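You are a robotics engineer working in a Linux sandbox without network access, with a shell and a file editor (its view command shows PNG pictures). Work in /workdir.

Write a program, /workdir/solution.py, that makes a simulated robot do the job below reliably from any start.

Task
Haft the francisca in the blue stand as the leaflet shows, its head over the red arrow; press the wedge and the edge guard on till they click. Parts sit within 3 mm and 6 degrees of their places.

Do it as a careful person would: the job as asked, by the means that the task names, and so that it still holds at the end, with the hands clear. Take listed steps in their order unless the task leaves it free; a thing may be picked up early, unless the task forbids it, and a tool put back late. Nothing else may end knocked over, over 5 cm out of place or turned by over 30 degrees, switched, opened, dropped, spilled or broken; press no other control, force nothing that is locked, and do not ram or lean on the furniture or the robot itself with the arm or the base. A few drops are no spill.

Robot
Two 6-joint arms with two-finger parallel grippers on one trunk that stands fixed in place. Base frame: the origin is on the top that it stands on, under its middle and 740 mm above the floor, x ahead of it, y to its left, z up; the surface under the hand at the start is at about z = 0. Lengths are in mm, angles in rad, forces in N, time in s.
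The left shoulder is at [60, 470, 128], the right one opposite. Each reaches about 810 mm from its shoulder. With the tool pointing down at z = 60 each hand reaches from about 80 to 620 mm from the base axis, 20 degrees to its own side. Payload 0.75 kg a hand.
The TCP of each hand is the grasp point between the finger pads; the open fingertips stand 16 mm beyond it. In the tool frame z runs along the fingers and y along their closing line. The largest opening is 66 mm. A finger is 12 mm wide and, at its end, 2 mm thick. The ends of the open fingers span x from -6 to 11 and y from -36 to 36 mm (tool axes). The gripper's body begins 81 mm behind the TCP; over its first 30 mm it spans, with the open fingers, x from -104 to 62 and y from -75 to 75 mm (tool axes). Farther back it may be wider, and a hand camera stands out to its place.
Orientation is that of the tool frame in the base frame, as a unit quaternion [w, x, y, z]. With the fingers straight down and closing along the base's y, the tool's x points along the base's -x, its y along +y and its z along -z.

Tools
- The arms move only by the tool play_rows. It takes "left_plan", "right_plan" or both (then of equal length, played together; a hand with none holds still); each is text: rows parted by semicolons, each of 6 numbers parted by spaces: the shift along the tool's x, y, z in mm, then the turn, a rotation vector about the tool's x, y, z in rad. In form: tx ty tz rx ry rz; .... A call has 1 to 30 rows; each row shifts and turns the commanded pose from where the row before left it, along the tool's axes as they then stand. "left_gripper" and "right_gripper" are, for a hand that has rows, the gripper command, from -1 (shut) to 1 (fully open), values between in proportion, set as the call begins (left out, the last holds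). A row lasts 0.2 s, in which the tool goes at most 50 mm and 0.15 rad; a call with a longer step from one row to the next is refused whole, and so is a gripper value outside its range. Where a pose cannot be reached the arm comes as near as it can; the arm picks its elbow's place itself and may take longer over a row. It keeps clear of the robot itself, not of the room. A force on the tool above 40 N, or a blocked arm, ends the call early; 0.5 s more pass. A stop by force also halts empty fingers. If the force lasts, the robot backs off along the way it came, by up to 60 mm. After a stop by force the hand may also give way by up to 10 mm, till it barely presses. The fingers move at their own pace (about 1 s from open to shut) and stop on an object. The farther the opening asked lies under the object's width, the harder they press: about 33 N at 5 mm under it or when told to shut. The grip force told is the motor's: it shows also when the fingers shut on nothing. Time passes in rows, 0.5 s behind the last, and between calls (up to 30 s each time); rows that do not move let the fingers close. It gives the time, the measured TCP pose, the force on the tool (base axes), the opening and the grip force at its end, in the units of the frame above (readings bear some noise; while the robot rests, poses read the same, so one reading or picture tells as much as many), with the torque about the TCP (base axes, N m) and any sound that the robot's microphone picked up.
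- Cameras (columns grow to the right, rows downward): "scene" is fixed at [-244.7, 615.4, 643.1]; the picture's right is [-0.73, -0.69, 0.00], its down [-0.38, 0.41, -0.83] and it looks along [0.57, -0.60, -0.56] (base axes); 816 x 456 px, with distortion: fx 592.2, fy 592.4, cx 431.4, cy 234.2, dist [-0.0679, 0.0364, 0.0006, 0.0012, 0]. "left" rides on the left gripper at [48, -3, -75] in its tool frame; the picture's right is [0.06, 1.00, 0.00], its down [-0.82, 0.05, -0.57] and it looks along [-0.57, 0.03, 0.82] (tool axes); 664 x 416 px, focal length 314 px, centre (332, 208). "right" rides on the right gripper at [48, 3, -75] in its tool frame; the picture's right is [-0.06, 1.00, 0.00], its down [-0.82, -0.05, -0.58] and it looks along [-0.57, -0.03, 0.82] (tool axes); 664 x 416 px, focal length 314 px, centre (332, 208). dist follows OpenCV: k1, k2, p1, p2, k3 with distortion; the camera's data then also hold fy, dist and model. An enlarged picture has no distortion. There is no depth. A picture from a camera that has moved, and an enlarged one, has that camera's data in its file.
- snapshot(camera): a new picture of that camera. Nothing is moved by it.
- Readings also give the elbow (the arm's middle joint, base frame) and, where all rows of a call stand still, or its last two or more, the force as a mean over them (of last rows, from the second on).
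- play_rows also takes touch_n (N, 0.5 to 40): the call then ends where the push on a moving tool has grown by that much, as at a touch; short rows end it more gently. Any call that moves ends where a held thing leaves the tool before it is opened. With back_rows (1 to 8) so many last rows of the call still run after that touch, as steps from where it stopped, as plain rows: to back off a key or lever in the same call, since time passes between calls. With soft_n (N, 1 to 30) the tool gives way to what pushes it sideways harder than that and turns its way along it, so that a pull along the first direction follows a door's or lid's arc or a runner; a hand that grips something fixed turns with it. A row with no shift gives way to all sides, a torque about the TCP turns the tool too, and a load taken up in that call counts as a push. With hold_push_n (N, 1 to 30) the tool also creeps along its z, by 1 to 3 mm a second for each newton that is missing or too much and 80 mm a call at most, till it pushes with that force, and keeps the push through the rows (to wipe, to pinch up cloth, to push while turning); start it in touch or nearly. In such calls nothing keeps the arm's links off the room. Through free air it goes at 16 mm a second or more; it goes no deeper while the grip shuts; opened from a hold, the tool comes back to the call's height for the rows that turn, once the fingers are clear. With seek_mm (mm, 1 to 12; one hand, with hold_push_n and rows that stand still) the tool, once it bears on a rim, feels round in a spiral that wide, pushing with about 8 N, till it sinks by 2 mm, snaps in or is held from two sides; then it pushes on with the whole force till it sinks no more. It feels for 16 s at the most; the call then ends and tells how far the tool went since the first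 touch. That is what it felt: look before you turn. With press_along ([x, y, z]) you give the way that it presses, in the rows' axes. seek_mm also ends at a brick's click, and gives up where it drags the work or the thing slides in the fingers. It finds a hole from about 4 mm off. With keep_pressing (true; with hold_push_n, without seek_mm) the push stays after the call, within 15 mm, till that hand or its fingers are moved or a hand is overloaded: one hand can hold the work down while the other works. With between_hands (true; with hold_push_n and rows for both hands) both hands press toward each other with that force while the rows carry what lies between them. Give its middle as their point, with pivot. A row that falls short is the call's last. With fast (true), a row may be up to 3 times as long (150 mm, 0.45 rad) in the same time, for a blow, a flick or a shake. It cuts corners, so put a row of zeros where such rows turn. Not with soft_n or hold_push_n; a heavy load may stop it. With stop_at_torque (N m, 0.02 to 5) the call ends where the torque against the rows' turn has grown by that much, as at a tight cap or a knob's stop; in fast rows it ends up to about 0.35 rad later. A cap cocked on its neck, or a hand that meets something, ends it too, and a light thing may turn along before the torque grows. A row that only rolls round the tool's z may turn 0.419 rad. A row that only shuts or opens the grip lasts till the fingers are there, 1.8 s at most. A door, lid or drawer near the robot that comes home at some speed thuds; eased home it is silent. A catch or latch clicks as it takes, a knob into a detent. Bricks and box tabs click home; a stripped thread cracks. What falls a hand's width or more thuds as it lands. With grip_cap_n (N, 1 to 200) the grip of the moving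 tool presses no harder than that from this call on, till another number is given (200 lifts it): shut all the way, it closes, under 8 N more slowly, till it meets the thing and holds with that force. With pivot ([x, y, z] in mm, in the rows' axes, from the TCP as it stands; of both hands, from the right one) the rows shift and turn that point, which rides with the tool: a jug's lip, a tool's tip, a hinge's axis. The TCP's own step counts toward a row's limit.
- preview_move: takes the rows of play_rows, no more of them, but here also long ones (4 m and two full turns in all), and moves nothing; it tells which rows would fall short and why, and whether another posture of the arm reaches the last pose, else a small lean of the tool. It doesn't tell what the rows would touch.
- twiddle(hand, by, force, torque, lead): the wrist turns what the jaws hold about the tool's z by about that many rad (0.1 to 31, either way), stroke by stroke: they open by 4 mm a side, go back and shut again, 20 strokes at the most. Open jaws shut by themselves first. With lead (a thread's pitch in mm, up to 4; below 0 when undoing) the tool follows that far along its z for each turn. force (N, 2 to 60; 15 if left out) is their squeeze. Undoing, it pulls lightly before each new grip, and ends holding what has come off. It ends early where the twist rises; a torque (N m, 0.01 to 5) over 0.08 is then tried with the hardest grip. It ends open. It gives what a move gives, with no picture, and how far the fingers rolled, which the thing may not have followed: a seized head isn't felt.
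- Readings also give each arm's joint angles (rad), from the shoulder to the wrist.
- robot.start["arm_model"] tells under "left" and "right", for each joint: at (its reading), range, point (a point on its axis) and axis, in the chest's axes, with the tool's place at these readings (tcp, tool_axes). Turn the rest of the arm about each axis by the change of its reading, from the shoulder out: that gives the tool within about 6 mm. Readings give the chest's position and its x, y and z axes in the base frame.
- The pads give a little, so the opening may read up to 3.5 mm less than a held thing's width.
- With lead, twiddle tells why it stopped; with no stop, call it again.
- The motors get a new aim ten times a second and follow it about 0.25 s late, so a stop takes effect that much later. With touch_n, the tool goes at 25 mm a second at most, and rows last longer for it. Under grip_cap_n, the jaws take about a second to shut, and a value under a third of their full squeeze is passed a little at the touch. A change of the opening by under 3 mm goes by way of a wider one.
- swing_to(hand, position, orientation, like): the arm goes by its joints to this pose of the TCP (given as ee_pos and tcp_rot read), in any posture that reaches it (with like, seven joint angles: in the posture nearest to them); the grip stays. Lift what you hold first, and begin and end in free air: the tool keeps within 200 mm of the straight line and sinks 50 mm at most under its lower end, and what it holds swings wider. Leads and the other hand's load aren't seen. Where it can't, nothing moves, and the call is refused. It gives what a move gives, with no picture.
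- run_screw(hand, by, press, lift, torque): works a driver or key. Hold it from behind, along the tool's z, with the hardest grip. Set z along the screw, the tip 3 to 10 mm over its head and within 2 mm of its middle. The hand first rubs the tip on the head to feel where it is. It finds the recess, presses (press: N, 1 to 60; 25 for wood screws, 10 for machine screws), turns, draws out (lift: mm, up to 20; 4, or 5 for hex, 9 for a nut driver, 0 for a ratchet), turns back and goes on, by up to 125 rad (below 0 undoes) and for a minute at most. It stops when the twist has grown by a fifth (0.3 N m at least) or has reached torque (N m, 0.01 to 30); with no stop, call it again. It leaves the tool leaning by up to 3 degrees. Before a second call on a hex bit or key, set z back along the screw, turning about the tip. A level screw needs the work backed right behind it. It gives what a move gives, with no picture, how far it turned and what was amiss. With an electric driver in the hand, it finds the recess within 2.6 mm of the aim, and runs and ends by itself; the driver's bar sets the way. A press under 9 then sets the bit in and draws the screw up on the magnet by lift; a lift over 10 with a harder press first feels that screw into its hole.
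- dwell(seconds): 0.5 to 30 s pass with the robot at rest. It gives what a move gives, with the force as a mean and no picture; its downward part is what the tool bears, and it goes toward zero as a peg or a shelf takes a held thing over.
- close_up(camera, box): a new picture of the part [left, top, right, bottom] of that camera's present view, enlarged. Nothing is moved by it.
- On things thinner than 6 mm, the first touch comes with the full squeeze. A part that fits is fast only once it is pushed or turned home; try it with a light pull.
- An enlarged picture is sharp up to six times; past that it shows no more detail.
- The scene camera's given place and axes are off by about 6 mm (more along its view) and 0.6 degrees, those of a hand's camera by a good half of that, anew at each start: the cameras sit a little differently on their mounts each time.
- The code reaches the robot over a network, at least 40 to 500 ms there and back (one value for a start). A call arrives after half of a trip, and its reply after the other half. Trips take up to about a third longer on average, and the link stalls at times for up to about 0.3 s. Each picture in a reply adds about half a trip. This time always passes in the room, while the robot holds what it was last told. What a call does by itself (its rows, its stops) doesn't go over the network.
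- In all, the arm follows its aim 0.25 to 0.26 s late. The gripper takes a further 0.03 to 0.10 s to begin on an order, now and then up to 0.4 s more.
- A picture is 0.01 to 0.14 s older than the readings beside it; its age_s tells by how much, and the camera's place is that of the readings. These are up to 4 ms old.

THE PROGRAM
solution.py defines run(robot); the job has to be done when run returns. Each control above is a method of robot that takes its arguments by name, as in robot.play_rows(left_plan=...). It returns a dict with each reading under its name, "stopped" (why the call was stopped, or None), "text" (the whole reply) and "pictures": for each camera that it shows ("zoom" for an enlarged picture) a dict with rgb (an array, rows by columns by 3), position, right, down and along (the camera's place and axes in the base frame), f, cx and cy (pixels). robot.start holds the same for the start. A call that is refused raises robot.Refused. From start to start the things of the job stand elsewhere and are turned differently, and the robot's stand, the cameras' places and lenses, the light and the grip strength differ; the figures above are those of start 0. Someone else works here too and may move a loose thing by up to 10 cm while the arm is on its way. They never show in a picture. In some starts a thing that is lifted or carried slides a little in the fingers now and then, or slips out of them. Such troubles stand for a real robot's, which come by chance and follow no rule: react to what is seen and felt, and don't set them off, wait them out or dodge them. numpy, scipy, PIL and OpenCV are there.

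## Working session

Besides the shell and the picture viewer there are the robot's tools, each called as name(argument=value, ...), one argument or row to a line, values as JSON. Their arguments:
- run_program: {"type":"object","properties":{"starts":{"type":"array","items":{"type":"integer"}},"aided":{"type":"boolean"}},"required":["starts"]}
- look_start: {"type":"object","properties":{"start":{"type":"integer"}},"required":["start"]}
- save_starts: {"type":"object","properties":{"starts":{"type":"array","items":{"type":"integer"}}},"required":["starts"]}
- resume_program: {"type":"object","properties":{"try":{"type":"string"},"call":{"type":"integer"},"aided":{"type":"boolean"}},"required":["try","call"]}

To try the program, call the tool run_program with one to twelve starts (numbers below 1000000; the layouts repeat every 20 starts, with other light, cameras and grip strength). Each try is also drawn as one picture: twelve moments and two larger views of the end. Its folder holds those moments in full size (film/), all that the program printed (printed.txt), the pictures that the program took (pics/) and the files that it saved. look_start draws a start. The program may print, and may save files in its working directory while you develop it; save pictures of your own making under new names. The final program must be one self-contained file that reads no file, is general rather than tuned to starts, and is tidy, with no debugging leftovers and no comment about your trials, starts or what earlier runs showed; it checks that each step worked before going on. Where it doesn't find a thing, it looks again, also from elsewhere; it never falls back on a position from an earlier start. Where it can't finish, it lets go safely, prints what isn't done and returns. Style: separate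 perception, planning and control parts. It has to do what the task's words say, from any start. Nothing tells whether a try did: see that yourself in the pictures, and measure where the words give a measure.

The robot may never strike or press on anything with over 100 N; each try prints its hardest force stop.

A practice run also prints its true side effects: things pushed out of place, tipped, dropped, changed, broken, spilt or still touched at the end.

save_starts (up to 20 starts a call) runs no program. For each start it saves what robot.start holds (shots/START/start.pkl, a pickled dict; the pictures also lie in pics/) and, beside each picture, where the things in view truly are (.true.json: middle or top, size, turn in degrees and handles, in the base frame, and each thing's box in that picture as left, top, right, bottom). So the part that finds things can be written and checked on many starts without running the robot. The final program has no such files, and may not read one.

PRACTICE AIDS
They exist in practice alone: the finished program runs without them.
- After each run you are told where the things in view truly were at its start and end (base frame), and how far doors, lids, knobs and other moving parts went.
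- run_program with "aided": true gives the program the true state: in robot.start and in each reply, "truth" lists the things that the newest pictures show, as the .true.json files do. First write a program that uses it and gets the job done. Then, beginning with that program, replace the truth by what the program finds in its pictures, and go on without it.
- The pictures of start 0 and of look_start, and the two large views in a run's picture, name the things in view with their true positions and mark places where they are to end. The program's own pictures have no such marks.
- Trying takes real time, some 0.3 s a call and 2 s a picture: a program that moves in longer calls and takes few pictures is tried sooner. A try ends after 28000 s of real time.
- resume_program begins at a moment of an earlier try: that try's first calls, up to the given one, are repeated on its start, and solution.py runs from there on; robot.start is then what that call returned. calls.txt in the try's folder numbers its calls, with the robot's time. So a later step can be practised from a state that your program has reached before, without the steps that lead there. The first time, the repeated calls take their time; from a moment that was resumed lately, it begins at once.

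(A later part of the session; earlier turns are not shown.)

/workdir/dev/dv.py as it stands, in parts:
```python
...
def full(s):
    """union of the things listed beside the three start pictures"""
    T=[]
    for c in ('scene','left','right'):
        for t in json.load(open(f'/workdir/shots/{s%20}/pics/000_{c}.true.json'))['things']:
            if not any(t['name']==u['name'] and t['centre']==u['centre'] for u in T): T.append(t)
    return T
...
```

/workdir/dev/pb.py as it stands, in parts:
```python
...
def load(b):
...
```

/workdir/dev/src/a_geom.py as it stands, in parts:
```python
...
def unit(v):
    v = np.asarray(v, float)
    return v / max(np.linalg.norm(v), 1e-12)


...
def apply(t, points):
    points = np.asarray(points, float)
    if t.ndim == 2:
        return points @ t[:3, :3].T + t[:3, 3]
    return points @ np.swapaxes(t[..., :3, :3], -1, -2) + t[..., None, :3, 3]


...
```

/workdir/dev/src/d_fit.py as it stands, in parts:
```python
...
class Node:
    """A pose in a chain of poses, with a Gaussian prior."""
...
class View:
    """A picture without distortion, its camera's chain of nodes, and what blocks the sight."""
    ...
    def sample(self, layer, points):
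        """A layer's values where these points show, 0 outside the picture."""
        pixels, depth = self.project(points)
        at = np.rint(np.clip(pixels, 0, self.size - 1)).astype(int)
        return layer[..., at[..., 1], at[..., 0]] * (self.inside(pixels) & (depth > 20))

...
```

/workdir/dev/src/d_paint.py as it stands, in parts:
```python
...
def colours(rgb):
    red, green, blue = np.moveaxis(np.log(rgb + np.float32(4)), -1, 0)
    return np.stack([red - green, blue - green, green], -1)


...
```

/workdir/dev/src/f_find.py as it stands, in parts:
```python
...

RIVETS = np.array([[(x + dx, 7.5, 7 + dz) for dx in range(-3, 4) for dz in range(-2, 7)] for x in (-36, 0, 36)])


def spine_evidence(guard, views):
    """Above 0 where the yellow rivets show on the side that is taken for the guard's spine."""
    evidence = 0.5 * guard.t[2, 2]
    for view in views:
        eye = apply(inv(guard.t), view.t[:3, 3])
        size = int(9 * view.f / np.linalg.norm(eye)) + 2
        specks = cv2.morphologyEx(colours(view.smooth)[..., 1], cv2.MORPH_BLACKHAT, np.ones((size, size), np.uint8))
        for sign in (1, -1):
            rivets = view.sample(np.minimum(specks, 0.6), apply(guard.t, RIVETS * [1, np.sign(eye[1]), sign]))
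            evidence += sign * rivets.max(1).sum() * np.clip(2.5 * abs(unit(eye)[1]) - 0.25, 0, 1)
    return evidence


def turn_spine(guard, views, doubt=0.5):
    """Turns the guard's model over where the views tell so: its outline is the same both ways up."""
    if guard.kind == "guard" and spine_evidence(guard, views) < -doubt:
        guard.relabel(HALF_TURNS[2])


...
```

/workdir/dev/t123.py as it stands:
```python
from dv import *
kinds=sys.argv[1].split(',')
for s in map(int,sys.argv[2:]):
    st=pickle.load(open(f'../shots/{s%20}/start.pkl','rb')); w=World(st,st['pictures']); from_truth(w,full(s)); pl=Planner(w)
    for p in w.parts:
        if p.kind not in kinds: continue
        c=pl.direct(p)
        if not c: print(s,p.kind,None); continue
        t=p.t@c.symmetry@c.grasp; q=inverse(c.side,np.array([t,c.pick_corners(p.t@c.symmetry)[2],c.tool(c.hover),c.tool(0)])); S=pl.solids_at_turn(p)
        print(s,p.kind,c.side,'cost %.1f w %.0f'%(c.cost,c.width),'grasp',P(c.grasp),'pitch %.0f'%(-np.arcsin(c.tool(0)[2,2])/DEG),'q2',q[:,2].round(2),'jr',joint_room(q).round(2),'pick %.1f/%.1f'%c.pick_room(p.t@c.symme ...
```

View /workdir/pics/a.png

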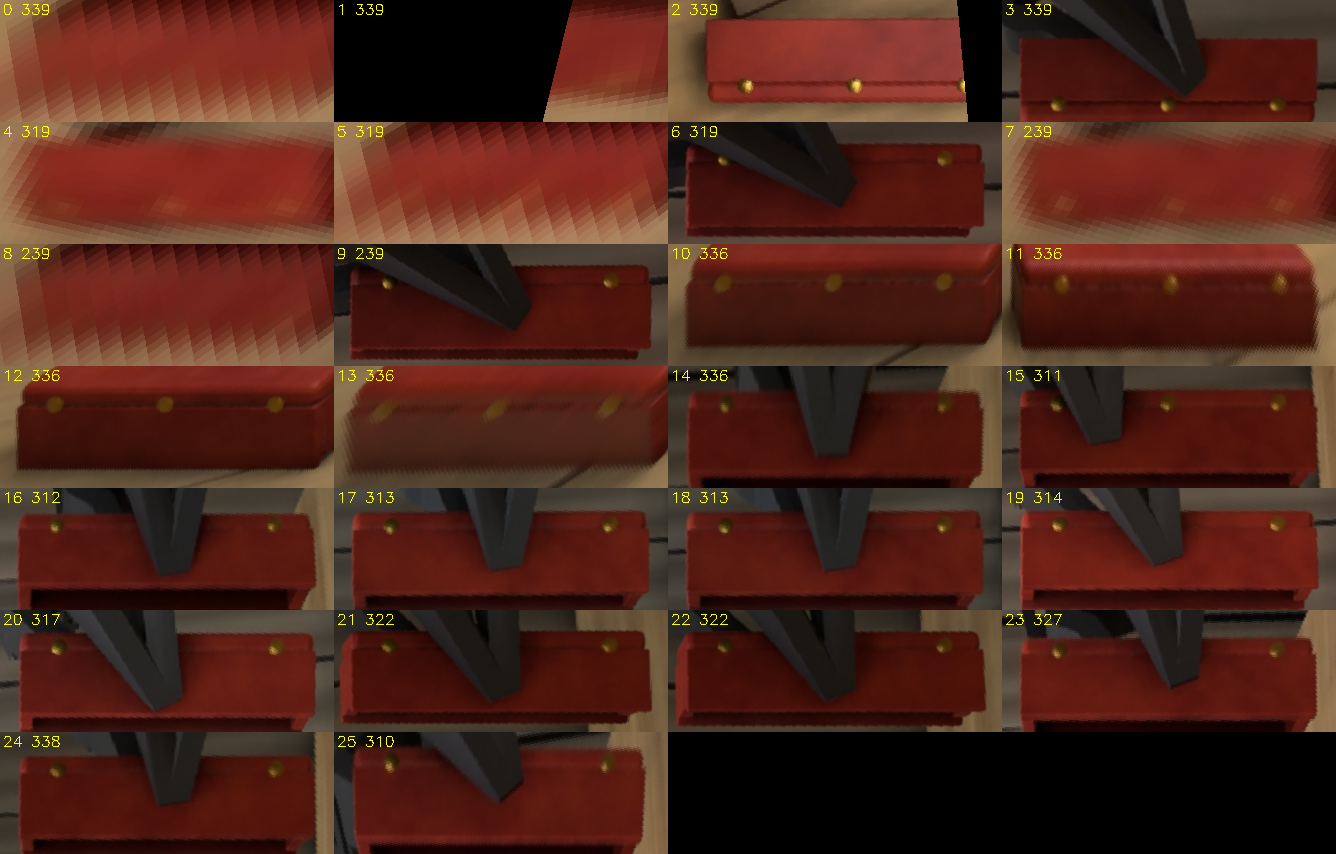

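```bash
cd /workdir/dev; cat > e46.py <<'E'
import re
f='/workdir/dev/src/f_find.py'; s=open(f).read()
a=s.index('RIVETS = '); b=s.index('def turn_spine')
s=s[:a]+'''def spine_evidence(guard, views):
    """Above 0 where the three yellow rivets, 36 mm apart, show on the side that is taken for the guard's spine."""
    evidence = 0.5 * guard.t[2, 2]
    x, z = np.meshgrid(np.arange(-54, 54), np.arange(-20, 21))
    for view in views:
        facing = unit(apply(inv(guard.t), view.t[:3, 3]))[1]
        cheek = apply(guard.t, np.dstack([x, np.full(x.shape, 7.5 * np.sign(facing)), z]))
        redness = view.sample(colours(view.smooth)[..., :2].sum(-1), cheek)
        specks = cv2.morphologyEx(redness, cv2.MORPH_BLACKHAT, np.ones((1, 13), np.uint8))
        rows = np.median(specks.reshape(41, 3, 36), axis=1)[:, 9:28].max(1)
        evidence += (rows[24:37].max() - rows[4:17].max()) * np.clip(4 * abs(facing) - 0.5, 0, 1)
    return evidence


'''+s[b:]
open(f,'w').write(s)
E
python e46.py; cat > t144.py <<'E'
from dv import *
import types
for run,t,vs in pickle.load(open('/tmp/riv_a.pkl','rb'))+pickle.load(open('/tmp/riv_b.pkl','rb')):
    g=types.SimpleNamespace(t=t); V=[View(dict(rgb=rgb,f=f,cx=c[0]+.5,cy=c[1]+.5),[Node(vt)]) for rgb,f,c,vt,tab in vs]
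    print(run[-3:],'up %.1f'%t[2,2],['%.2f@%.1f'%(spine_evidence(g,[v])-0.5*t[2,2],abs(unit(apply(inv(t),v.t[:3,3]))[1])) for v in V],end='; ')
E
python t144.py
```

```text
339 up 0.1 ['-0.07@0.3', '0.00@0.3']; 339 up 0.0 ['-1.52@1.0']; 339 up -0.0 ['0.00@0.1']; 339 up -0.0 ['-1.79@0.9']; 319 up 0.1 ['-0.11@0.6', '-0.10@0.3']; 319 up -0.0 ['0.00@0.1']; 319 up -0.0 ['1.24@0.9']; 239 up 0.1 ['-0.15@0.7', '-0.13@0.3']; 239 up 0.0 ['0.00@0.0']; 239 up -0.1 ['1.41@0.9']; 336 up 1.0 ['1.39@0.4', '1.30@0.7', '1.66@0.6', '0.33@0.2']; 336 up 1.0 ['0.00@0.0']; 336 up -0.0 ['1.69@0.6']; 311 up 1.0 ['0.00@0.0']; 311 up -0.1 ['1.63@0.8']; 312 up 1.0 ['0.00@0.0']; 312 up -0.0 ['1.58@0.7']; 313 up 1.0 ['0.00@0.0']; 313 up -0.0 ['1.63@0.8']; 313 up -0.0 ['1.54@0.8']; 314 up 1.0 ['0.00@0.0']; 314 up -0.0 ['1.60@0.9']; 317 up 1.0 ['0.00@0.0']; 317 up -0.1 ['1.51@0.8']; 322 up 1.0 ['0.00@0.0']; 322 up -0.1 ['1.83@0.9']; 322 up -0.0 ['1.76@0.9']; 327 up 1.0 ['0.00@0.0']; 327 up -0.0 ['1.66@0.6']; 338 up 1.0 ['0.00@0.1']; 338 up -0.0 ['1.75@0.8']; 310 up 1.0 ['0.00@0.1']; 310 up 1.0 ['0.00@0.0']; 310 up 1.0 ['0.00@0.0']; 310 up -0.1 ['1.71@0.5']; 
```

```bash
cd /workdir/dev; sed -i 's/evidence = 0.5 \* guard.t\[2, 2\]/evidence = 0.5 * round(guard.t[2, 2])/' src/f_find.py; (timeout 300 python t123.py head 0 1 2 3 4 7 | cut -c1-150) & timeout 300 python t123.py head 14 15 18 19 | cut -c1-150; wait; cat ../solution.py
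```

```text
14 head right cost 0.3 w 14 grasp [57.5  0.  30.7] pitch 61 q2 [2.07 1.95 0.91 1.29] jr [0.69 0.89 0.36 0.55] pick 30.0/0.0 place 30.0/0.0
15 head right cost 1.1 w 14 grasp [57.5  0.  30.7] pitch 61 q2 [2.3  2.18 0.74 1.17] jr [0.45 0.67 0.14 0.22] pick 20.0/0.0 place 30.0/0.8
18 head right cost 0.3 w 14 grasp [57.5  0.  30.7] pitch 61 q2 [2.21 2.09 0.87 1.26] jr [0.57 0.78 0.29 0.39] pick 30.0/0.0 place 30.0/0.0
19 head right cost 2.0 w 14 grasp [65.1  0.  36.2] pitch 45 q2 [2.06 1.97 0.81 1.19] jr [0.65 0.78 0.26 0.59] pick 30.0/0.0 place 30.0/0.0
0 head right cost 0.0 w 14 grasp [56.   0.  28.5] pitch 68 q2 [2.22 2.1  0.96 1.34] jr [0.62 0.8  0.33 0.4 ] pick 30.0/0.0 place 30.0/0.0
1 head right cost 1.4 w 14 grasp [59.5  0.  37.5] pitch 55 q2 [2.05 1.94 0.76 1.18] jr [0.67 0.84 0.21 0.52] pick 30.0/0.0 place 30.0/0.4
2 head right cost 2.0 w 14 grasp [65.1  0.  36.2] pitch 45 q2 [2.25 2.15 1.04 1.37] jr [0.59 0.73 0.38 0.54] pick 30.0/0.0 place 30.0/0.0
3 head right cost 0.0 w 14 grasp [56.   0.  28.5] pitch 68 q2 [2.39 2.25 1.13 1.47] jr [0.51 0.65 0.25 0.31] pick 30.0/0.0 place 30.0/0.0
4 head right cost 0.3 w 14 grasp [56.   0.  28.5] pitch 68 q2 [2.33 2.2  0.87 1.27] jr [0.52 0.7  0.17 0.23] pick 30.0/0.0 place 30.0/0.3
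7 head right cost 0.1 w 14 grasp [48.9  0.  30.6] pitch 80 q2 [2.46 2.3  0.95 1.34] jr [0.44 0.59 0.26 0.57] pick 30.0/0.0 place 30.0/0.0
import sys
sys.path.insert(0,'/workdir/dev')
def run(robot):
    import full
    full.main(robot)
```

```bash
cd /workdir/dev; cat ../solution.py; ls ../runs | tail -3; ls resume.txt drop.json miss.json 2>&1 | head -3; grep -n "round(guard" src/f_find.py
```

```text
import sys
sys.path.insert(0,'/workdir/dev')
def run(robot):
    import full
    full.main(robot)
062_start339
062_start341
062_start344
ls: cannot access 'resume.txt': No such file or directory
ls: cannot access 'drop.json': No such file or directory
ls: cannot access 'miss.json': No such file or directory
406:    evidence = 0.5 * round(guard.t[2, 2])
```

run_program(
  starts=[335,339,341,345,346,352,359,362],
  aided=true,
)

```text
start 335: the program ran to its end; ended at 841 s after 427 calls; force stops 0; side effects: none; picture: runs/063_start335/film.png
truly, at the start (base frame, mm): short hickory haft middle [145.0, 54.0, 25.0], turned 0.0 degrees; brass grip ring middle [12.0, 293.0, 7.0], turned 109.0 degrees; leather grip middle [307.0, 72.0, 53.0], turned 50.0 degrees; brass grip ring middle [316.0, 174.0, 7.0], turned 97.0 degrees; copper collar middle [204.0, 95.0, 19.0], turned -142.0 degrees; blunt francisca head middle [300.0, -224.0, 73.0], turned 91.0 degrees; walnut wedge middle [215.0, -175.0, 32.0], turned -90.0 degrees; red leather edge guard middle [420.0, -78.0, 14.0], turned -65.0 degrees; leaflet middle [481.0, 216.0, 133.0], turned -86.0 degrees
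truly, at the end (base frame, mm): short hickory haft middle [265.0, 78.0, 112.0], turned 90.0 degrees; brass grip ring middle [265.0, 77.0, 135.0], turned -89.0 degrees; leather grip middle [265.0, 78.0, 83.0], turned 91.0 degrees; brass grip ring middle [265.0, 79.0, 31.0], turned 91.0 degrees; copper collar middle [265.0, 76.0, 205.0], turned 90.0 degrees; blunt francisca head middle [264.0, 26.0, 257.0], turned 81.0 degrees; walnut wedge middle [265.0, 75.0, 265.0], turned -90.0 degrees; red leather edge guard middle [263.0, -41.0, 254.0], turned -91.0 degrees; leaflet middle [481.0, 216.0, 133.0], turned -86.0 degrees
The francisca is hafted.
calls 427 real 684 cpu 127

start 339: the program ran to its end; ended at 1390 s after 571 calls; force stops 0; side effects: none; picture: runs/063_start339/film.png
truly, at the start (base frame, mm): short hickory haft middle [245.0, 54.0, 25.0], turned 0.0 degrees; brass grip ring middle [529.0, -10.0, 7.0], turned 50.0 degrees; leather grip middle [322.0, 231.0, 55.0], turned -155.0 degrees; brass grip ring middle [139.0, 289.0, 7.0], turned -80.0 degrees; copper collar middle [187.0, 113.0, 14.0], turned 95.0 degrees; blunt francisca head middle [400.0, -224.0, 73.0], turned 91.0 degrees; walnut wedge middle [315.0, -175.0, 32.0], turned -90.0 degrees; red leather edge guard middle [246.0, -295.0, 8.0], turned 113.0 degrees; leaflet middle [546.0, 380.0, 133.0], turned -92.0 degrees
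truly, at the end (base frame, mm): short hickory haft middle [365.0, 78.0, 112.0], turned 90.0 degrees; brass grip ring middle [365.0, 80.0, 31.0], turned -91.0 degrees; leather grip middle [365.0, 78.0, 83.0], turned 93.0 degrees; brass grip ring middle [366.0, 78.0, 135.0], turned 90.0 degrees; copper collar middle [366.0, 77.0, 205.0], turned 90.0 degrees; blunt francisca head middle [365.0, 27.0, 257.0], turned 91.0 degrees; walnut wedge middle [366.0, 76.0, 265.0], turned -91.0 degrees; red leather edge guard middle [364.0, -40.0, 254.0], turned -86.0 degrees; leaflet middle [546.0, 380.0, 133.0], turned -92.0 degrees
Trouble: the ring is not where it was thought to be
Trouble: the ring does not lie in the fingers as it should
The francisca is hafted.
calls 571 real 924 cpu 155

start 341: the program ran to its end; ended at 1103 s after 533 calls; force stops 0; side effects: none; picture: runs/063_start341/film.png
truly, at the start (base frame, mm): short hickory haft middle [245.0, 4.0, 25.0], turned 0.0 degrees; brass grip ring middle [486.0, 27.0, 7.0], turned 13.0 degrees; leather grip middle [311.0, 241.0, 55.0], turned -40.0 degrees; brass grip ring middle [473.0, 345.0, 7.0], turned 144.0 degrees; copper collar middle [417.0, 129.0, 14.0], turned 43.0 degrees; blunt francisca head middle [400.0, -274.0, 73.0], turned 91.0 degrees; walnut wedge middle [314.0, -225.0, 32.0], turned -90.0 degrees; red leather edge guard middle [442.0, -46.0, 19.0], turned -24.0 degrees; leaflet middle [614.0, 290.0, 133.0], turned -90.0 degrees
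truly, at the end (base frame, mm): short hickory haft middle [364.0, 28.0, 112.0], turned 90.0 degrees; brass grip ring middle [365.0, 29.0, 31.0], turned -87.0 degrees; leather grip middle [365.0, 28.0, 83.0], turned -91.0 degrees; brass grip ring middle [365.0, 28.0, 135.0], turned 87.0 degrees; copper collar middle [364.0, 26.0, 205.0], turned 91.0 degrees; blunt francisca head middle [364.0, -24.0, 257.0], turned 78.0 degrees; walnut wedge middle [364.0, 25.0, 265.0], turned -89.0 degrees; red leather edge guard middle [365.0, -91.0, 254.0], turned 113.0 degrees; leaflet middle [614.0, 290.0, 133.0], turned -90.0 degrees
Trouble: the right arm was stopped: stopped in row 16 (right hand): the held thing left the tool; the commanded pose is now the measured one
Trouble: the right arm was stopped: stopped in row 13 (right hand): the held thing left the tool; the commanded pose is now the measured one
Trouble: the head is not where it was thought to be
The francisca is hafted.
calls 533 real 786 cpu 135

start 345: the program ran to its end; ended at 676 s after 360 calls; force stops 0; side effects: none; picture: runs/063_start345/film.png
truly, at the start (base frame, mm): short hickory haft middle [245.0, 4.0, 25.0], turned 0.0 degrees; brass grip ring middle [220.0, 201.0, 7.0], turned 168.0 degrees; leather grip middle [518.0, 18.0, 45.0], turned -123.0 degrees; brass grip ring middle [462.0, 155.0, 7.0], turned -82.0 degrees; copper collar middle [366.0, 436.0, 14.0], turned 147.0 degrees; blunt francisca head middle [400.0, -274.0, 73.0], turned 91.0 degrees; walnut wedge middle [314.0, -225.0, 32.0], turned -90.0 degrees; red leather edge guard middle [233.0, -374.0, 14.0], turned 90.0 degrees; leaflet middle [595.0, 277.0, 133.0], turned -90.0 degrees
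truly, at the end (base frame, mm): short hickory haft middle [365.0, 28.0, 112.0], turned 90.0 degrees; brass grip ring middle [365.0, 29.0, 31.0], turned -89.0 degrees; leather grip middle [365.0, 29.0, 83.0], turned -92.0 degrees; brass grip ring middle [365.0, 28.0, 135.0], turned -89.0 degrees; copper collar middle [365.0, 26.0, 205.0], turned -91.0 degrees; blunt francisca head middle [365.0, -24.0, 257.0], turned 87.0 degrees; walnut wedge middle [365.0, 25.0, 265.0], turned -92.0 degrees; red leather edge guard middle [364.0, -91.0, 254.0], turned -91.0 degrees; leaflet middle [595.0, 277.0, 133.0], turned -90.0 degrees
The francisca is hafted.
calls 360 real 546 cpu 97

start 346: the program ran to its end; ended at 702 s after 416 calls; force stops 0; side effects: none; picture: runs/063_start346/film.png
truly, at the start (base frame, mm): short hickory haft middle [195.0, -46.0, 25.0], turned 0.0 degrees; brass grip ring middle [322.0, -76.0, 15.0], turned 121.0 degrees; leather grip middle [428.0, 16.0, 15.0], turned 99.0 degrees; brass grip ring middle [268.0, 78.0, 7.0], turned 1.0 degrees; copper collar middle [63.0, 89.0, 14.0], turned 4.0 degrees; blunt francisca head middle [350.0, -324.0, 73.0], turned 91.0 degrees; walnut wedge middle [264.0, -275.0, 32.0], turned -90.0 degrees; red leather edge guard middle [483.0, -117.0, 14.0], turned -74.0 degrees; leaflet middle [545.0, 307.0, 133.0], turned -95.0 degrees
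truly, at the end (base frame, mm): short hickory haft middle [315.0, -22.0, 112.0], turned 90.0 degrees; brass grip ring middle [315.0, -20.0, 31.0], turned 90.0 degrees; leather grip middle [315.0, -21.0, 83.0], turned -90.0 degrees; brass grip ring middle [315.0, -23.0, 135.0], turned 86.0 degrees; copper collar middle [315.0, -24.0, 205.0], turned 89.0 degrees; blunt francisca head middle [314.0, -74.0, 257.0], turned 83.0 degrees; walnut wedge middle [315.0, -25.0, 265.0], turned -92.0 degrees; red leather edge guard middle [313.0, -141.0, 254.0], turned -83.0 degrees; leaflet middle [545.0, 307.0, 133.0], turned -95.0 degrees
The francisca is hafted.
calls 416 real 600 cpu 117

start 352: the program ran to its end; ended at 833 s after 443 calls; force stops 0; side effects: none; picture: runs/063_start352/film.png
truly, at the start (base frame, mm): short hickory haft middle [145.0, 4.0, 25.0], turned 0.0 degrees; brass grip ring middle [334.0, 117.0, 7.0], turned -2.0 degrees; leather grip middle [381.0, 242.0, 37.0], turned 81.0 degrees; brass grip ring middle [55.0, 97.0, 7.0], turned -20.0 degrees; copper collar middle [158.0, 209.0, 14.0], turned 59.0 degrees; blunt francisca head middle [300.0, -274.0, 73.0], turned 91.0 degrees; walnut wedge middle [214.0, -225.0, 32.0], turned -90.0 degrees; red leather edge guard middle [377.0, -67.0, 14.0], turned -100.0 degrees; leaflet middle [496.0, 347.0, 133.0], turned -89.0 degrees
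truly, at the end (base frame, mm): short hickory haft middle [265.0, 28.0, 112.0], turned 91.0 degrees; brass grip ring middle [265.0, 27.0, 135.0], turned -92.0 degrees; leather grip middle [265.0, 28.0, 83.0], turned -89.0 degrees; brass grip ring middle [265.0, 30.0, 31.0], turned 90.0 degrees; copper collar middle [264.0, 26.0, 205.0], turned 91.0 degrees; blunt francisca head middle [265.0, -24.0, 257.0], turned 90.0 degrees; walnut wedge middle [265.0, 25.0, 265.0], turned -90.0 degrees; red leather edge guard middle [266.0, -91.0, 254.0], turned -62.0 degrees; leaflet middle [496.0, 347.0, 133.0], turned -89.0 degrees
Trouble: the right arm was stopped: stopped in row 16 (right hand): the held thing left the tool; the commanded pose is now the measured one
Trouble: the guard is not where it was thought to be
The francisca is hafted.
calls 443 real 687 cpu 127

start 359: the program ran to its end; ended at 776 s after 447 calls; force stops 0; side effects: none; picture: runs/063_start359/film.png
truly, at the start (base frame, mm): short hickory haft middle [245.0, 54.0, 25.0], turned 0.0 degrees; brass grip ring middle [529.0, -10.0, 7.0], turned 50.0 degrees; leather grip middle [322.0, 231.0, 55.0], turned -155.0 degrees; brass grip ring middle [139.0, 289.0, 7.0], turned -80.0 degrees; copper collar middle [187.0, 113.0, 14.0], turned 95.0 degrees; blunt francisca head middle [400.0, -224.0, 73.0], turned 91.0 degrees; walnut wedge middle [315.0, -175.0, 32.0], turned -90.0 degrees; red leather edge guard middle [246.0, -295.0, 8.0], turned 113.0 degrees; leaflet middle [546.0, 380.0, 133.0], turned -92.0 degrees
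truly, at the end (base frame, mm): short hickory haft middle [365.0, 78.0, 112.0], turned 90.0 degrees; brass grip ring middle [365.0, 77.0, 135.0], turned 89.0 degrees; leather grip middle [365.0, 78.0, 83.0], turned 89.0 degrees; brass grip ring middle [365.0, 79.0, 31.0], turned 90.0 degrees; copper collar middle [364.0, 76.0, 205.0], turned 90.0 degrees; blunt francisca head middle [364.0, 26.0, 257.0], turned 81.0 degrees; walnut wedge middle [365.0, 75.0, 265.0], turned -90.0 degrees; red leather edge guard middle [362.0, -41.0, 254.0], turned -98.0 degrees; leaflet middle [546.0, 380.0, 133.0], turned -92.0 degrees
Trouble: the right arm was stopped: stopped in row 18 (right hand): the held thing left the tool; the commanded pose is now the measured one
The francisca is hafted.
calls 447 real 641 cpu 121

start 362: the program ran to its end; ended at 877 s after 424 calls; force stops 0; side effects: none; picture: runs/063_start362/film.png
truly, at the start (base frame, mm): short hickory haft middle [195.0, 54.0, 25.0], turned 0.0 degrees; brass grip ring middle [213.0, 253.0, 7.0], turned 121.0 degrees; leather grip middle [319.0, 168.0, 19.0], turned -33.0 degrees; brass grip ring middle [254.0, 89.0, 12.0], turned -11.0 degrees; copper collar middle [267.0, 36.0, 22.0], turned 34.0 degrees; blunt francisca head middle [350.0, -224.0, 73.0], turned 91.0 degrees; walnut wedge middle [265.0, -175.0, 32.0], turned -90.0 degrees; red leather edge guard middle [147.0, -265.0, 14.0], turned 86.0 degrees; leaflet middle [517.0, 294.0, 133.0], turned -93.0 degrees
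truly, at the end (base frame, mm): short hickory haft middle [315.0, 78.0, 112.0], turned 90.0 degrees; brass grip ring middle [315.0, 79.0, 31.0], turned 92.0 degrees; leather grip middle [315.0, 78.0, 83.0], turned -90.0 degrees; brass grip ring middle [315.0, 77.0, 135.0], turned 92.0 degrees; copper collar middle [315.0, 76.0, 205.0], turned -90.0 degrees; blunt francisca head middle [315.0, 26.0, 257.0], turned 86.0 degrees; walnut wedge middle [315.0, 75.0, 265.0], turned -91.0 degrees; red leather edge guard middle [314.0, -41.0, 254.0], turned 89.0 degrees; leaflet middle [517.0, 294.0, 133.0], turned -93.0 degrees
Trouble: the wedge does not go home
Trouble: the guard is not where it was thought to be
The francisca is hafted.
calls 424 real 688 cpu 125
```

```bash
cd /workdir/dev; cat src/*.py > cand_063.py; awk '/CARRY wedge.*spot None/{f=1} f' ../runs/063_start362/dev.txt | grep -v "blind None\|locate" | cut -c1-170 | head -62
```

```text
CARRY wedge right cost 3.5 spot None w 6 open 28 back 50 grasp [10.3  0.  43.3] call 303 t None
  travel right [ 264. -220.   88.] err 1.2 call 305
   fit 43 wedge [0.68] E[ 0.2  0.  -0.4] y0 t2/1 L 0.92 arm 0.8/0.3
   fit 44 wedge [0.69] E[ 0.1 -0.  -0.4] y1 t2/1 L 0.90 arm 0.2/0.2
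  take [ 0.5  0.6  0.5  0.  -0.2 -0. ] width 5.6
   hold 45 0.82 [-0.4 -0.   0.1 -0.5  0.6 -0. ] 5.7 E[0.7 1.  0.3] y-0 t2/0
  travel right [315.  64. 343.] err 1.4 call 316
  travel left [220.  96. 301.] err 2.3 call 317
   hold  0.9 [ 2.8 -0.3  6.9 -0.3 -2.9 -0.5] 4.9 E[-0.5 -1.7  0.8] y-1 t2/2
   fit 46 wedge [0.64 0.76 0.84] E[ 0.6 -1.3  1. ] y-0 t2/2 haft [0.42 0.54 0.6 ] E[ 1.2 -0.8  0.9] y-1 t1/1 L 0.94 arm 1.9/0.1 0.9/0.1
  measure gate 25.0 short 43.7 off 2.7 turn 3.3 lean 0
   hold  0.9 [-0.4 -0.  -0.5 -0.2  0.  -0.3] 4.9 E[ 1.1 -0.5  0.9] y-1 t1/2
   fit 47 wedge [0.67 0.81 0.87] E[ 1.1 -0.6  0.8] y-0 t1/2 haft [0.5  0.46 0.6 ] E[ 1.2 -0.8  0.8] y-1 t1/1 L 0.96 arm 0.3/0.2 0.1/0.1
  measure gate 25.0 short 38.6 off 0.7 turn 0.2 lean 0
  aligned 8 short 38.6 off 0.7 turn 0.2
  LOOSE short 25.1 off 0.9 turn 1.7 -> True short 14.1 off 1.3 turn 0.2
  advance 13.0 True short 14.1 off 1.3 turn 0.2 [ -5.2 -11.7  -4.5]
  press 5 short 0.4 off 1.9 turn 1.0 [ 3.5  4.7 12.1] []
   fit 48 wedge [0.66 0.78 0.87] E[ 1.2 -1.2 -0.2] y-0 t1/1 haft [0.39 0.48 0.64] E[ 1.  -0.8  0.7] y-1 t1/1 L 1.00 arm 0.3/0.2 1.1/0.2
  inspect True short -1.5 off 1.3 turn 0.6 twists [-1.1 -1.4 -0.6  1.1 -0.3  1.1 -0. ]
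  !! TROUBLE the wedge does not go home call 340
STATE 8 call 340
CARRY wedge left cost 1.0 spot None w 20 open 42 back 50 grasp [  0.  -12.6  34.2] call 340 t None
  travel right [ 425. -406.  348.] err 1.5 call 341
  travel left [313. 131. 312.] err 1.8 call 344
   fit 49 wedge [0.87] E[ 0.8 -1.2 -0.1] y0 t1/1 L 1.12 arm 0.1/0.2
  travel left [253.  76. 287.] err 1.3 call 347
   fit 50 wedge [0.86] E[ 0.7 -1.2 -0.2] y0 t1/1 L 1.09 arm 0.5/0.1
   fit 51 wedge [0.79] E[ 0.3 -1.  -0.2] y0 t1/1 L 1.03 arm 0.4/0.1
  take [-0.7  0.6 -0.1  0.1  0.2 -0.1] width 19.4
   hold 52 1.07 [ 1.1  2.5  0.8  2.  -0.7  0.1] 19.4 E[ 0.4 -1.2  0.1] y-0 t3/2
  travel left [302.  74. 332.] err 0.4 call 357
  travel right [ 361. -118.  320.] err 3.3 call 358
   hold  1.06 [-0.  -0.6  0.1 -0.8 -0.  -0.1] 19.4 E[ 1.2 -0.4  0.3] y0 t1/1
   fit 53 wedge [0.79 0.9  0.8 ] E[ 0.6 -0.7  0.3] y0 t1/1 haft [0.58 0.47 0.6 ] E[ 0.8 -1.   0.4] y-1 t1/1 L 1.07 arm 0.8/0.2 1.2/0.2
  measure gate 25.0 short 39.5 off 1.3 turn 0.8 lean 0
  aligned 6 short 28.7 off 0.3 turn 0.2
  advance 13.0 True short 14.5 off 0.5 turn 0.2 [-0.2 -0.8  2.8]
  press 2 short 0.5 off 1.4 turn 0.6 [-1.  -7.   5.2] ['snap']
   fit 54 wedge [0.81 0.76 0.87] E[ 0.6 -0.9 -0.7] y1 t1/1 haft [0.74 0.61 0.7 ] E[ 0.7 -0.8  0.4] y-0 t1/1 L 1.06 arm 0.3/0.1 0.8/0.2
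  inspect True short -0.5 off 0.1 turn 0.3 twists [-0.4 -1.4 -0.6  1.4 -0.2  0.2  0.2]
STATE 9 call 374
CARRY guard right cost 0.1 spot None w 15 open 37 back 50 grasp [-6.2  0.   6.1] call 374 t None
  travel left [421. 406. 352.] err 4.2 call 376
  travel right [ 151. -241.   66.] err 1.6 call 379
   fit 55 guard [0.24] E[ -6.  -71.7  -0.5] y-1 t0/0 L 0.10 arm 1.2/0.2
   fit 56 guard [0.27] E[ -5.8 -69.5  -0.6] y-1 t0/0 L 0.15 arm 1.2/0.2
  !! TROUBLE the guard is not where it was thought to be call 380
STATE 10 call 380
  travel right [ 424. -405.  352.] err 1.8 call 381
  travel right [  39. -209.  219.] err 1.6 call 384
  travel right [ 284. -198.  173.] err 1.8 call 387
  identify 8 [ 154. -193.   11.] 2 True
 found 
    guard [ 156.2 -192.9   13.4] E[-0.8  0.1 -0.5] y-0 t0/0 stand [315.6  79.8   0. ] call 389
CARRY guard right cost 0.0 spot None w 15 open 37 back 50 grasp [3.5 0.  8. ] call 389 t None
  travel right [ 155. -190.   72.] err 1.9 call 391
   fit 57 guard [0.9] E[ 0.4  1.6 -0.5] y-0 t0/0 L 1.23 arm 1.0/0.4
   fit 58 guard [0.91] E[ 0.4  1.9 -0.5] y-0 t0/0 L 1.24 arm 0.5/0.2
  take [-0.1 -0.3 -0.6  0.2 -0.1  0.1] width 13.9
   hold 59 1.07 [ 2.4 -0.5  0.3 -0.   1.2 -0.2] 13.9 E[ 0.7  2.8 -0.7] y-0 t1/0
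  travel right [316. -99. 250.] err 1.3 call 402
```

```bash
cd /workdir/dev; grep -B9 -A4 "TROUBLE" ../runs/063_start339/dev.txt | grep -v "blind None\|locate" | cut -c1-170 | head -50
```

```text
  travel left [300. 145. 251.] err 2.5 call 13
  travel left [194. 120. 215.] err 1.2 call 18
  travel left [370. 271. 184.] err 1.2 call 22
  travel left [326. 275. 260.] err 1.6 call 25
  travel left [424. 406. 349.] err 1.4 call 29
  !! TROUBLE the right arm finds no clear way call 29
  travel right [190.  47. 215.] err 3.4 call 30
  travel right [374. -99. 185.] err 0.9 call 33
--
STATE 4 call 161
CARRY ring left cost 4.2 spot None w 37 open 59 back 50 grasp [ 0.  -3.5 11.3] call 161 t None
  travel right [ 423. -406.  350.] err 1.8 call 162
  travel left [132. 289.  79.] err 1.5 call 164
   fit 18 ring [0.75] E[-9.1 -0.2  0.4] y2 t1/0 L 1.06 arm 1.6/0.3
  travel left [172. 298.  48.] err 0.9 call 167
   fit 19 ring [0.12] E[ -3.5 -60.4   1. ] y5 t1/0 L -0.20 arm 2.5/0.4
   fit 20 ring [0.19] E[-15.5 -61.5   2.1] y-10 t1/0 L -0.13 arm 0.2/0.1
  !! TROUBLE the ring is not where it was thought to be call 168
STATE 5 call 168
  travel left [422. 407. 351.] err 2.8 call 170
  travel left [109. 350. 300.] err 1.2 call 173
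--
   fit 23 ring [0.65] E[-4.5  9.   0.5] y1 t0/0 L 0.95 arm 0.4/0.1
  take [-1.1  0.1  0.5 -0.2  0.1 -0.4] width 31.4
   hold 24 0.94 [-1.4  1.   0.2 -0.1  0.2  0. ] 31.4 E[-3.9  9.5 -0. ] y8 t0/1
  travel right [363.  85. 315.] err 1.9 call 193
  travel left [229. 216. 331.] err 0.7 call 194
   hold  0.92 [-1.6  2.5 -0.7  0.7 -0.4 -3. ] 31.4 E[1.  7.8 0.2] y4 t1/0
   fit 25 ring [0.71 0.58 0.71] E[0.7 7.5 0.3] y2 t1/0 haft [0.55 0.63 0.59] E[-1.8  6.4  0.2] y-0 t1/0 L 0.94 arm 0.9/0.1 1.8/1.1
  !! TROUBLE the ring does not lie in the fingers as it should call 199
  travel left [421. 405. 348.] err 4.0 call 201
  travel right [146. -44.  58.] err 2.8 call 202
   hold 26 0.97 [ 0.4 -0.4 -0.3 -1.2 -0.9  0.4] 31.4 E[0.4 4.3 0.5] y2 t1/0
  press 2 short 0.9 off 1.8 turn 0.7 [-3.3 -8.  10.8] []
```

run_program(
  starts=[363,364,367,368,369,370,371,373],
  aided=true,
)

```text
start 363: the program ran to its end; ended at 994 s after 536 calls; force stops 0; side effects: none; picture: runs/064_start363/film.png
truly, at the start (base frame, mm): short hickory haft middle [145.0, -46.0, 25.0], turned 0.0 degrees; brass grip ring middle [404.0, -132.0, 7.0], turned -31.0 degrees; leather grip middle [355.0, -48.0, 45.0], turned 3.0 degrees; brass grip ring middle [123.0, 197.0, 7.0], turned 158.0 degrees; copper collar middle [58.0, 182.0, 14.0], turned 43.0 degrees; blunt francisca head middle [300.0, -324.0, 73.0], turned 91.0 degrees; walnut wedge middle [214.0, -275.0, 32.0], turned -90.0 degrees; red leather edge guard middle [97.0, -302.0, 14.0], turned -6.0 degrees; leaflet middle [469.0, 259.0, 133.0], turned -87.0 degrees
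truly, at the end (base frame, mm): short hickory haft middle [265.0, -22.0, 112.0], turned 90.0 degrees; brass grip ring middle [265.0, -21.0, 31.0], turned -93.0 degrees; leather grip middle [265.0, -22.0, 83.0], turned -91.0 degrees; brass grip ring middle [265.0, -23.0, 135.0], turned -88.0 degrees; copper collar middle [265.0, -24.0, 205.0], turned -90.0 degrees; blunt francisca head middle [265.0, -74.0, 257.0], turned 89.0 degrees; walnut wedge middle [265.0, -25.0, 265.0], turned -92.0 degrees; red leather edge guard middle [265.0, -141.0, 254.0], turned 92.0 degrees; leaflet middle [469.0, 259.0, 133.0], turned -87.0 degrees
Trouble: the grip is not between the fingers as it should be
Trouble: the ring is not between the fingers as it should be
Trouble: the collar is not where it was thought to be
Trouble: the right arm was stopped: stopped in row 18 (right hand): the held thing left the tool; the commanded pose is now the measured one
Trouble: the right arm was stopped: out of reach
The francisca is hafted.
calls 536 real 748 cpu 151

start 364: the program ran to its end; ended at 840 s after 404 calls; force stops 0; side effects: none; picture: runs/064_start364/film.png
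truly, at the start (base frame, mm): short hickory haft middle [145.0, 4.0, 25.0], turned 0.0 degrees; brass grip ring middle [367.0, -36.0, 7.0], turned -82.0 degrees; leather grip middle [448.0, 18.0, 45.0], turned -118.0 degrees; brass grip ring middle [353.0, 249.0, 14.0], turned -84.0 degrees; copper collar middle [356.0, -93.0, 14.0], turned 52.0 degrees; blunt francisca head middle [300.0, -274.0, 73.0], turned 91.0 degrees; walnut wedge middle [214.0, -225.0, 32.0], turned -90.0 degrees; red leather edge guard middle [240.0, -391.0, 22.0], turned 68.0 degrees; leaflet middle [490.0, 281.0, 133.0], turned -90.0 degrees
truly, at the end (base frame, mm): short hickory haft middle [265.0, 28.0, 112.0], turned 90.0 degrees; brass grip ring middle [265.0, 27.0, 135.0], turned -92.0 degrees; leather grip middle [265.0, 28.0, 83.0], turned -87.0 degrees; brass grip ring middle [265.0, 29.0, 31.0], turned -92.0 degrees; copper collar middle [265.0, 26.0, 205.0], turned -91.0 degrees; blunt francisca head middle [264.0, -24.0, 257.0], turned 84.0 degrees; walnut wedge middle [265.0, 25.0, 265.0], turned -90.0 degrees; red leather edge guard middle [263.0, -91.0, 254.0], turned 94.0 degrees; leaflet middle [490.0, 281.0, 133.0], turned -90.0 degrees
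The francisca is hafted.
calls 404 real 626 cpu 107

start 367: the program ran to its end; ended at 784 s after 414 calls; force stops 0; side effects: none; picture: runs/064_start367/film.png
truly, at the start (base frame, mm): short hickory haft middle [95.0, -46.0, 25.0], turned 0.0 degrees; brass grip ring middle [88.0, 324.0, 7.0], turned -33.0 degrees; leather grip middle [63.0, 252.0, 45.0], turned -164.0 degrees; brass grip ring middle [213.0, 202.0, 17.0], turned 115.0 degrees; copper collar middle [238.0, -89.0, 22.0], turned 146.0 degrees; blunt francisca head middle [250.0, -324.0, 73.0], turned 91.0 degrees; walnut wedge middle [164.0, -275.0, 32.0], turned -90.0 degrees; red leather edge guard middle [204.0, -207.0, 14.0], turned 6.0 degrees; leaflet middle [410.0, 190.0, 133.0], turned -97.0 degrees
truly, at the end (base frame, mm): short hickory haft middle [215.0, -22.0, 112.0], turned -90.0 degrees; brass grip ring middle [215.0, -23.0, 135.0], turned 90.0 degrees; leather grip middle [215.0, -22.0, 83.0], turned -90.0 degrees; brass grip ring middle [215.0, -21.0, 31.0], turned 90.0 degrees; copper collar middle [215.0, -23.0, 205.0], turned 89.0 degrees; blunt francisca head middle [215.0, -74.0, 257.0], turned 88.0 degrees; walnut wedge middle [215.0, -25.0, 265.0], turned 91.0 degrees; red leather edge guard middle [215.0, -141.0, 254.0], turned 85.0 degrees; leaflet middle [410.0, 190.0, 133.0], turned -97.0 degrees
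The francisca is hafted.
calls 414 real 619 cpu 126

start 368: the program ran to its end; ended at 694 s after 389 calls; force stops 0; side effects: none; picture: runs/064_start368/film.png
truly, at the start (base frame, mm): short hickory haft middle [95.0, -46.0, 25.0], turned 0.0 degrees; brass grip ring middle [323.0, 224.0, 7.0], turned 153.0 degrees; leather grip middle [318.0, 12.0, 45.0], turned -129.0 degrees; brass grip ring middle [87.0, 236.0, 7.0], turned -142.0 degrees; copper collar middle [155.0, 358.0, 14.0], turned -13.0 degrees; blunt francisca head middle [250.0, -324.0, 73.0], turned 91.0 degrees; walnut wedge middle [164.0, -275.0, 32.0], turned -90.0 degrees; red leather edge guard middle [338.0, -93.0, 14.0], turned 105.0 degrees; leaflet middle [464.0, 240.0, 133.0], turned -90.0 degrees
truly, at the end (base frame, mm): short hickory haft middle [215.0, -22.0, 112.0], turned -90.0 degrees; brass grip ring middle [215.0, -23.0, 135.0], turned 89.0 degrees; leather grip middle [215.0, -22.0, 83.0], turned -88.0 degrees; brass grip ring middle [215.0, -21.0, 31.0], turned 91.0 degrees; copper collar middle [215.0, -24.0, 205.0], turned 90.0 degrees; blunt francisca head middle [215.0, -74.0, 257.0], turned 92.0 degrees; walnut wedge middle [215.0, -25.0, 265.0], turned 91.0 degrees; red leather edge guard middle [215.0, -141.0, 254.0], turned 99.0 degrees; leaflet middle [464.0, 240.0, 133.0], turned -90.0 degrees
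The francisca is hafted.
calls 389 real 583 cpu 102

start 369: the program ran to its end; ended at 1143 s after 641 calls; force stops 2, the hardest at 48 N; side effects: none; picture: runs/064_start369/film.png
truly, at the start (base frame, mm): short hickory haft middle [145.0, 4.0, 25.0], turned 0.0 degrees; brass grip ring middle [368.0, 162.0, 7.0], turned 30.0 degrees; leather grip middle [37.0, 220.0, 45.0], turned -42.0 degrees; brass grip ring middle [263.0, -36.0, 15.0], turned 12.0 degrees; copper collar middle [205.0, 140.0, 14.0], turned 179.0 degrees; blunt francisca head middle [300.0, -274.0, 73.0], turned 91.0 degrees; walnut wedge middle [215.0, -225.0, 32.0], turned -90.0 degrees; red leather edge guard middle [156.0, -341.0, 21.0], turned -127.0 degrees; leaflet middle [514.0, 290.0, 133.0], turned -90.0 degrees
truly, at the end (base frame, mm): short hickory haft middle [265.0, 28.0, 112.0], turned 90.0 degrees; brass grip ring middle [265.0, 27.0, 135.0], turned 94.0 degrees; leather grip middle [265.0, 28.0, 83.0], turned 86.0 degrees; brass grip ring middle [265.0, 29.0, 31.0], turned -92.0 degrees; copper collar middle [265.0, 26.0, 205.0], turned 92.0 degrees; blunt francisca head middle [264.0, -24.0, 257.0], turned 85.0 degrees; walnut wedge middle [265.0, 25.0, 265.0], turned -88.0 degrees; red leather edge guard middle [264.0, -91.0, 254.0], turned 86.0 degrees; leaflet middle [514.0, 290.0, 133.0], turned -90.0 degrees
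Trouble: the collar is not where it was thought to be
Trouble: the right arm was stopped: stopped in row 3 (right hand): the force on the tool passed its limit at 43 N (the readings are from after the stop); the commanded pose is now the measured one
Trouble: the guard is not to be seen in its place
Trouble: the guard is not to be seen in its place
Trouble: the guard is not to be seen in its place
The francisca is hafted.
calls 641 real 900 cpu 200

start 370: the program ran to its end; ended at 1000 s after 443 calls; force stops 0; side effects: none; picture: runs/064_start370/film.png
truly, at the start (base frame, mm): short hickory haft middle [95.0, -46.0, 25.0], turned 0.0 degrees; brass grip ring middle [167.0, 85.0, 7.0], turned -40.0 degrees; leather grip middle [187.0, 313.0, 55.0], turned -174.0 degrees; brass grip ring middle [229.0, 177.0, 17.0], turned -141.0 degrees; copper collar middle [228.0, 55.0, 18.0], turned -80.0 degrees; blunt francisca head middle [250.0, -324.0, 73.0], turned 91.0 degrees; walnut wedge middle [164.0, -275.0, 32.0], turned -90.0 degrees; red leather edge guard middle [196.0, -126.0, 22.0], turned -127.0 degrees; leaflet middle [407.0, 303.0, 133.0], turned -80.0 degrees
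truly, at the end (base frame, mm): short hickory haft middle [215.0, -22.0, 112.0], turned -90.0 degrees; brass grip ring middle [215.0, -22.0, 135.0], turned -89.0 degrees; leather grip middle [215.0, -22.0, 83.0], turned 87.0 degrees; brass grip ring middle [214.0, -21.0, 31.0], turned 90.0 degrees; copper collar middle [215.0, -24.0, 205.0], turned -87.0 degrees; blunt francisca head middle [214.0, -74.0, 257.0], turned 89.0 degrees; walnut wedge middle [215.0, -25.0, 265.0], turned 91.0 degrees; red leather edge guard middle [214.0, -141.0, 254.0], turned -91.0 degrees; leaflet middle [407.0, 303.0, 133.0], turned -80.0 degrees
Trouble: the right arm was stopped: stopped in row 11 (right hand): the held thing left the tool; the commanded pose is now the measured one
The francisca is hafted.
calls 443 real 705 cpu 135

start 371: the program ran to its end; ended at 766 s after 446 calls; force stops 0; side effects: none; picture: runs/064_start371/film.png
truly, at the start (base frame, mm): short hickory haft middle [195.0, 54.0, 25.0], turned 0.0 degrees; brass grip ring middle [382.0, 276.0, 17.0], turned 21.0 degrees; leather grip middle [229.0, 102.0, 36.0], turned 83.0 degrees; brass grip ring middle [481.0, 66.0, 7.0], turned 80.0 degrees; copper collar middle [399.0, -66.0, 14.0], turned 162.0 degrees; blunt francisca head middle [350.0, -224.0, 73.0], turned 91.0 degrees; walnut wedge middle [265.0, -175.0, 32.0], turned -90.0 degrees; red leather edge guard middle [89.0, 1.0, 14.0], turned -106.0 degrees; leaflet middle [564.0, 340.0, 133.0], turned -90.0 degrees
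truly, at the end (base frame, mm): short hickory haft middle [315.0, 78.0, 112.0], turned 90.0 degrees; brass grip ring middle [315.0, 79.0, 31.0], turned 91.0 degrees; leather grip middle [315.0, 78.0, 83.0], turned 90.0 degrees; brass grip ring middle [315.0, 77.0, 135.0], turned 91.0 degrees; copper collar middle [315.0, 76.0, 205.0], turned 91.0 degrees; blunt francisca head middle [314.0, 26.0, 257.0], turned 82.0 degrees; walnut wedge middle [315.0, 75.0, 265.0], turned -91.0 degrees; red leather edge guard middle [313.0, -41.0, 254.0], turned -97.0 degrees; leaflet middle [564.0, 340.0, 133.0], turned -90.0 degrees
The francisca is hafted.
calls 446 real 629 cpu 129

start 373: the program ran to its end; ended at 782 s after 424 calls; force stops 0; side effects: none; picture: runs/064_start373/film.png
truly, at the start (base frame, mm): short hickory haft middle [195.0, -46.0, 25.0], turned 0.0 degrees; brass grip ring middle [330.0, -128.0, 15.0], turned -112.0 degrees; leather grip middle [429.0, 66.0, 15.0], turned -164.0 degrees; brass grip ring middle [261.0, 112.0, 14.0], turned -63.0 degrees; copper collar middle [278.0, 399.0, 14.0], turned 101.0 degrees; blunt francisca head middle [350.0, -324.0, 73.0], turned 91.0 degrees; walnut wedge middle [265.0, -275.0, 32.0], turned -90.0 degrees; red leather edge guard middle [135.0, -229.0, 14.0], turned 106.0 degrees; leaflet middle [541.0, 230.0, 133.0], turned -86.0 degrees
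truly, at the end (base frame, mm): short hickory haft middle [315.0, -22.0, 112.0], turned 90.0 degrees; brass grip ring middle [315.0, -21.0, 31.0], turned 91.0 degrees; leather grip middle [315.0, -22.0, 83.0], turned 89.0 degrees; brass grip ring middle [315.0, -23.0, 135.0], turned -89.0 degrees; copper collar middle [315.0, -24.0, 205.0], turned -92.0 degrees; blunt francisca head middle [315.0, -74.0, 257.0], turned 93.0 degrees; walnut wedge middle [315.0, -25.0, 265.0], turned -91.0 degrees; red leather edge guard middle [316.0, -141.0, 254.0], turned 91.0 degrees; leaflet middle [541.0, 230.0, 133.0], turned -86.0 degrees
Trouble: the left arm was stopped: stopped in row 12 (left hand): the held thing left the tool; the commanded pose is now the measured one
Trouble: the left arm was stopped: stopped in row 10 (left hand): the held thing left the tool; the commanded pose is now the measured one
The francisca is hafted.
calls 424 real 604 cpu 121
```

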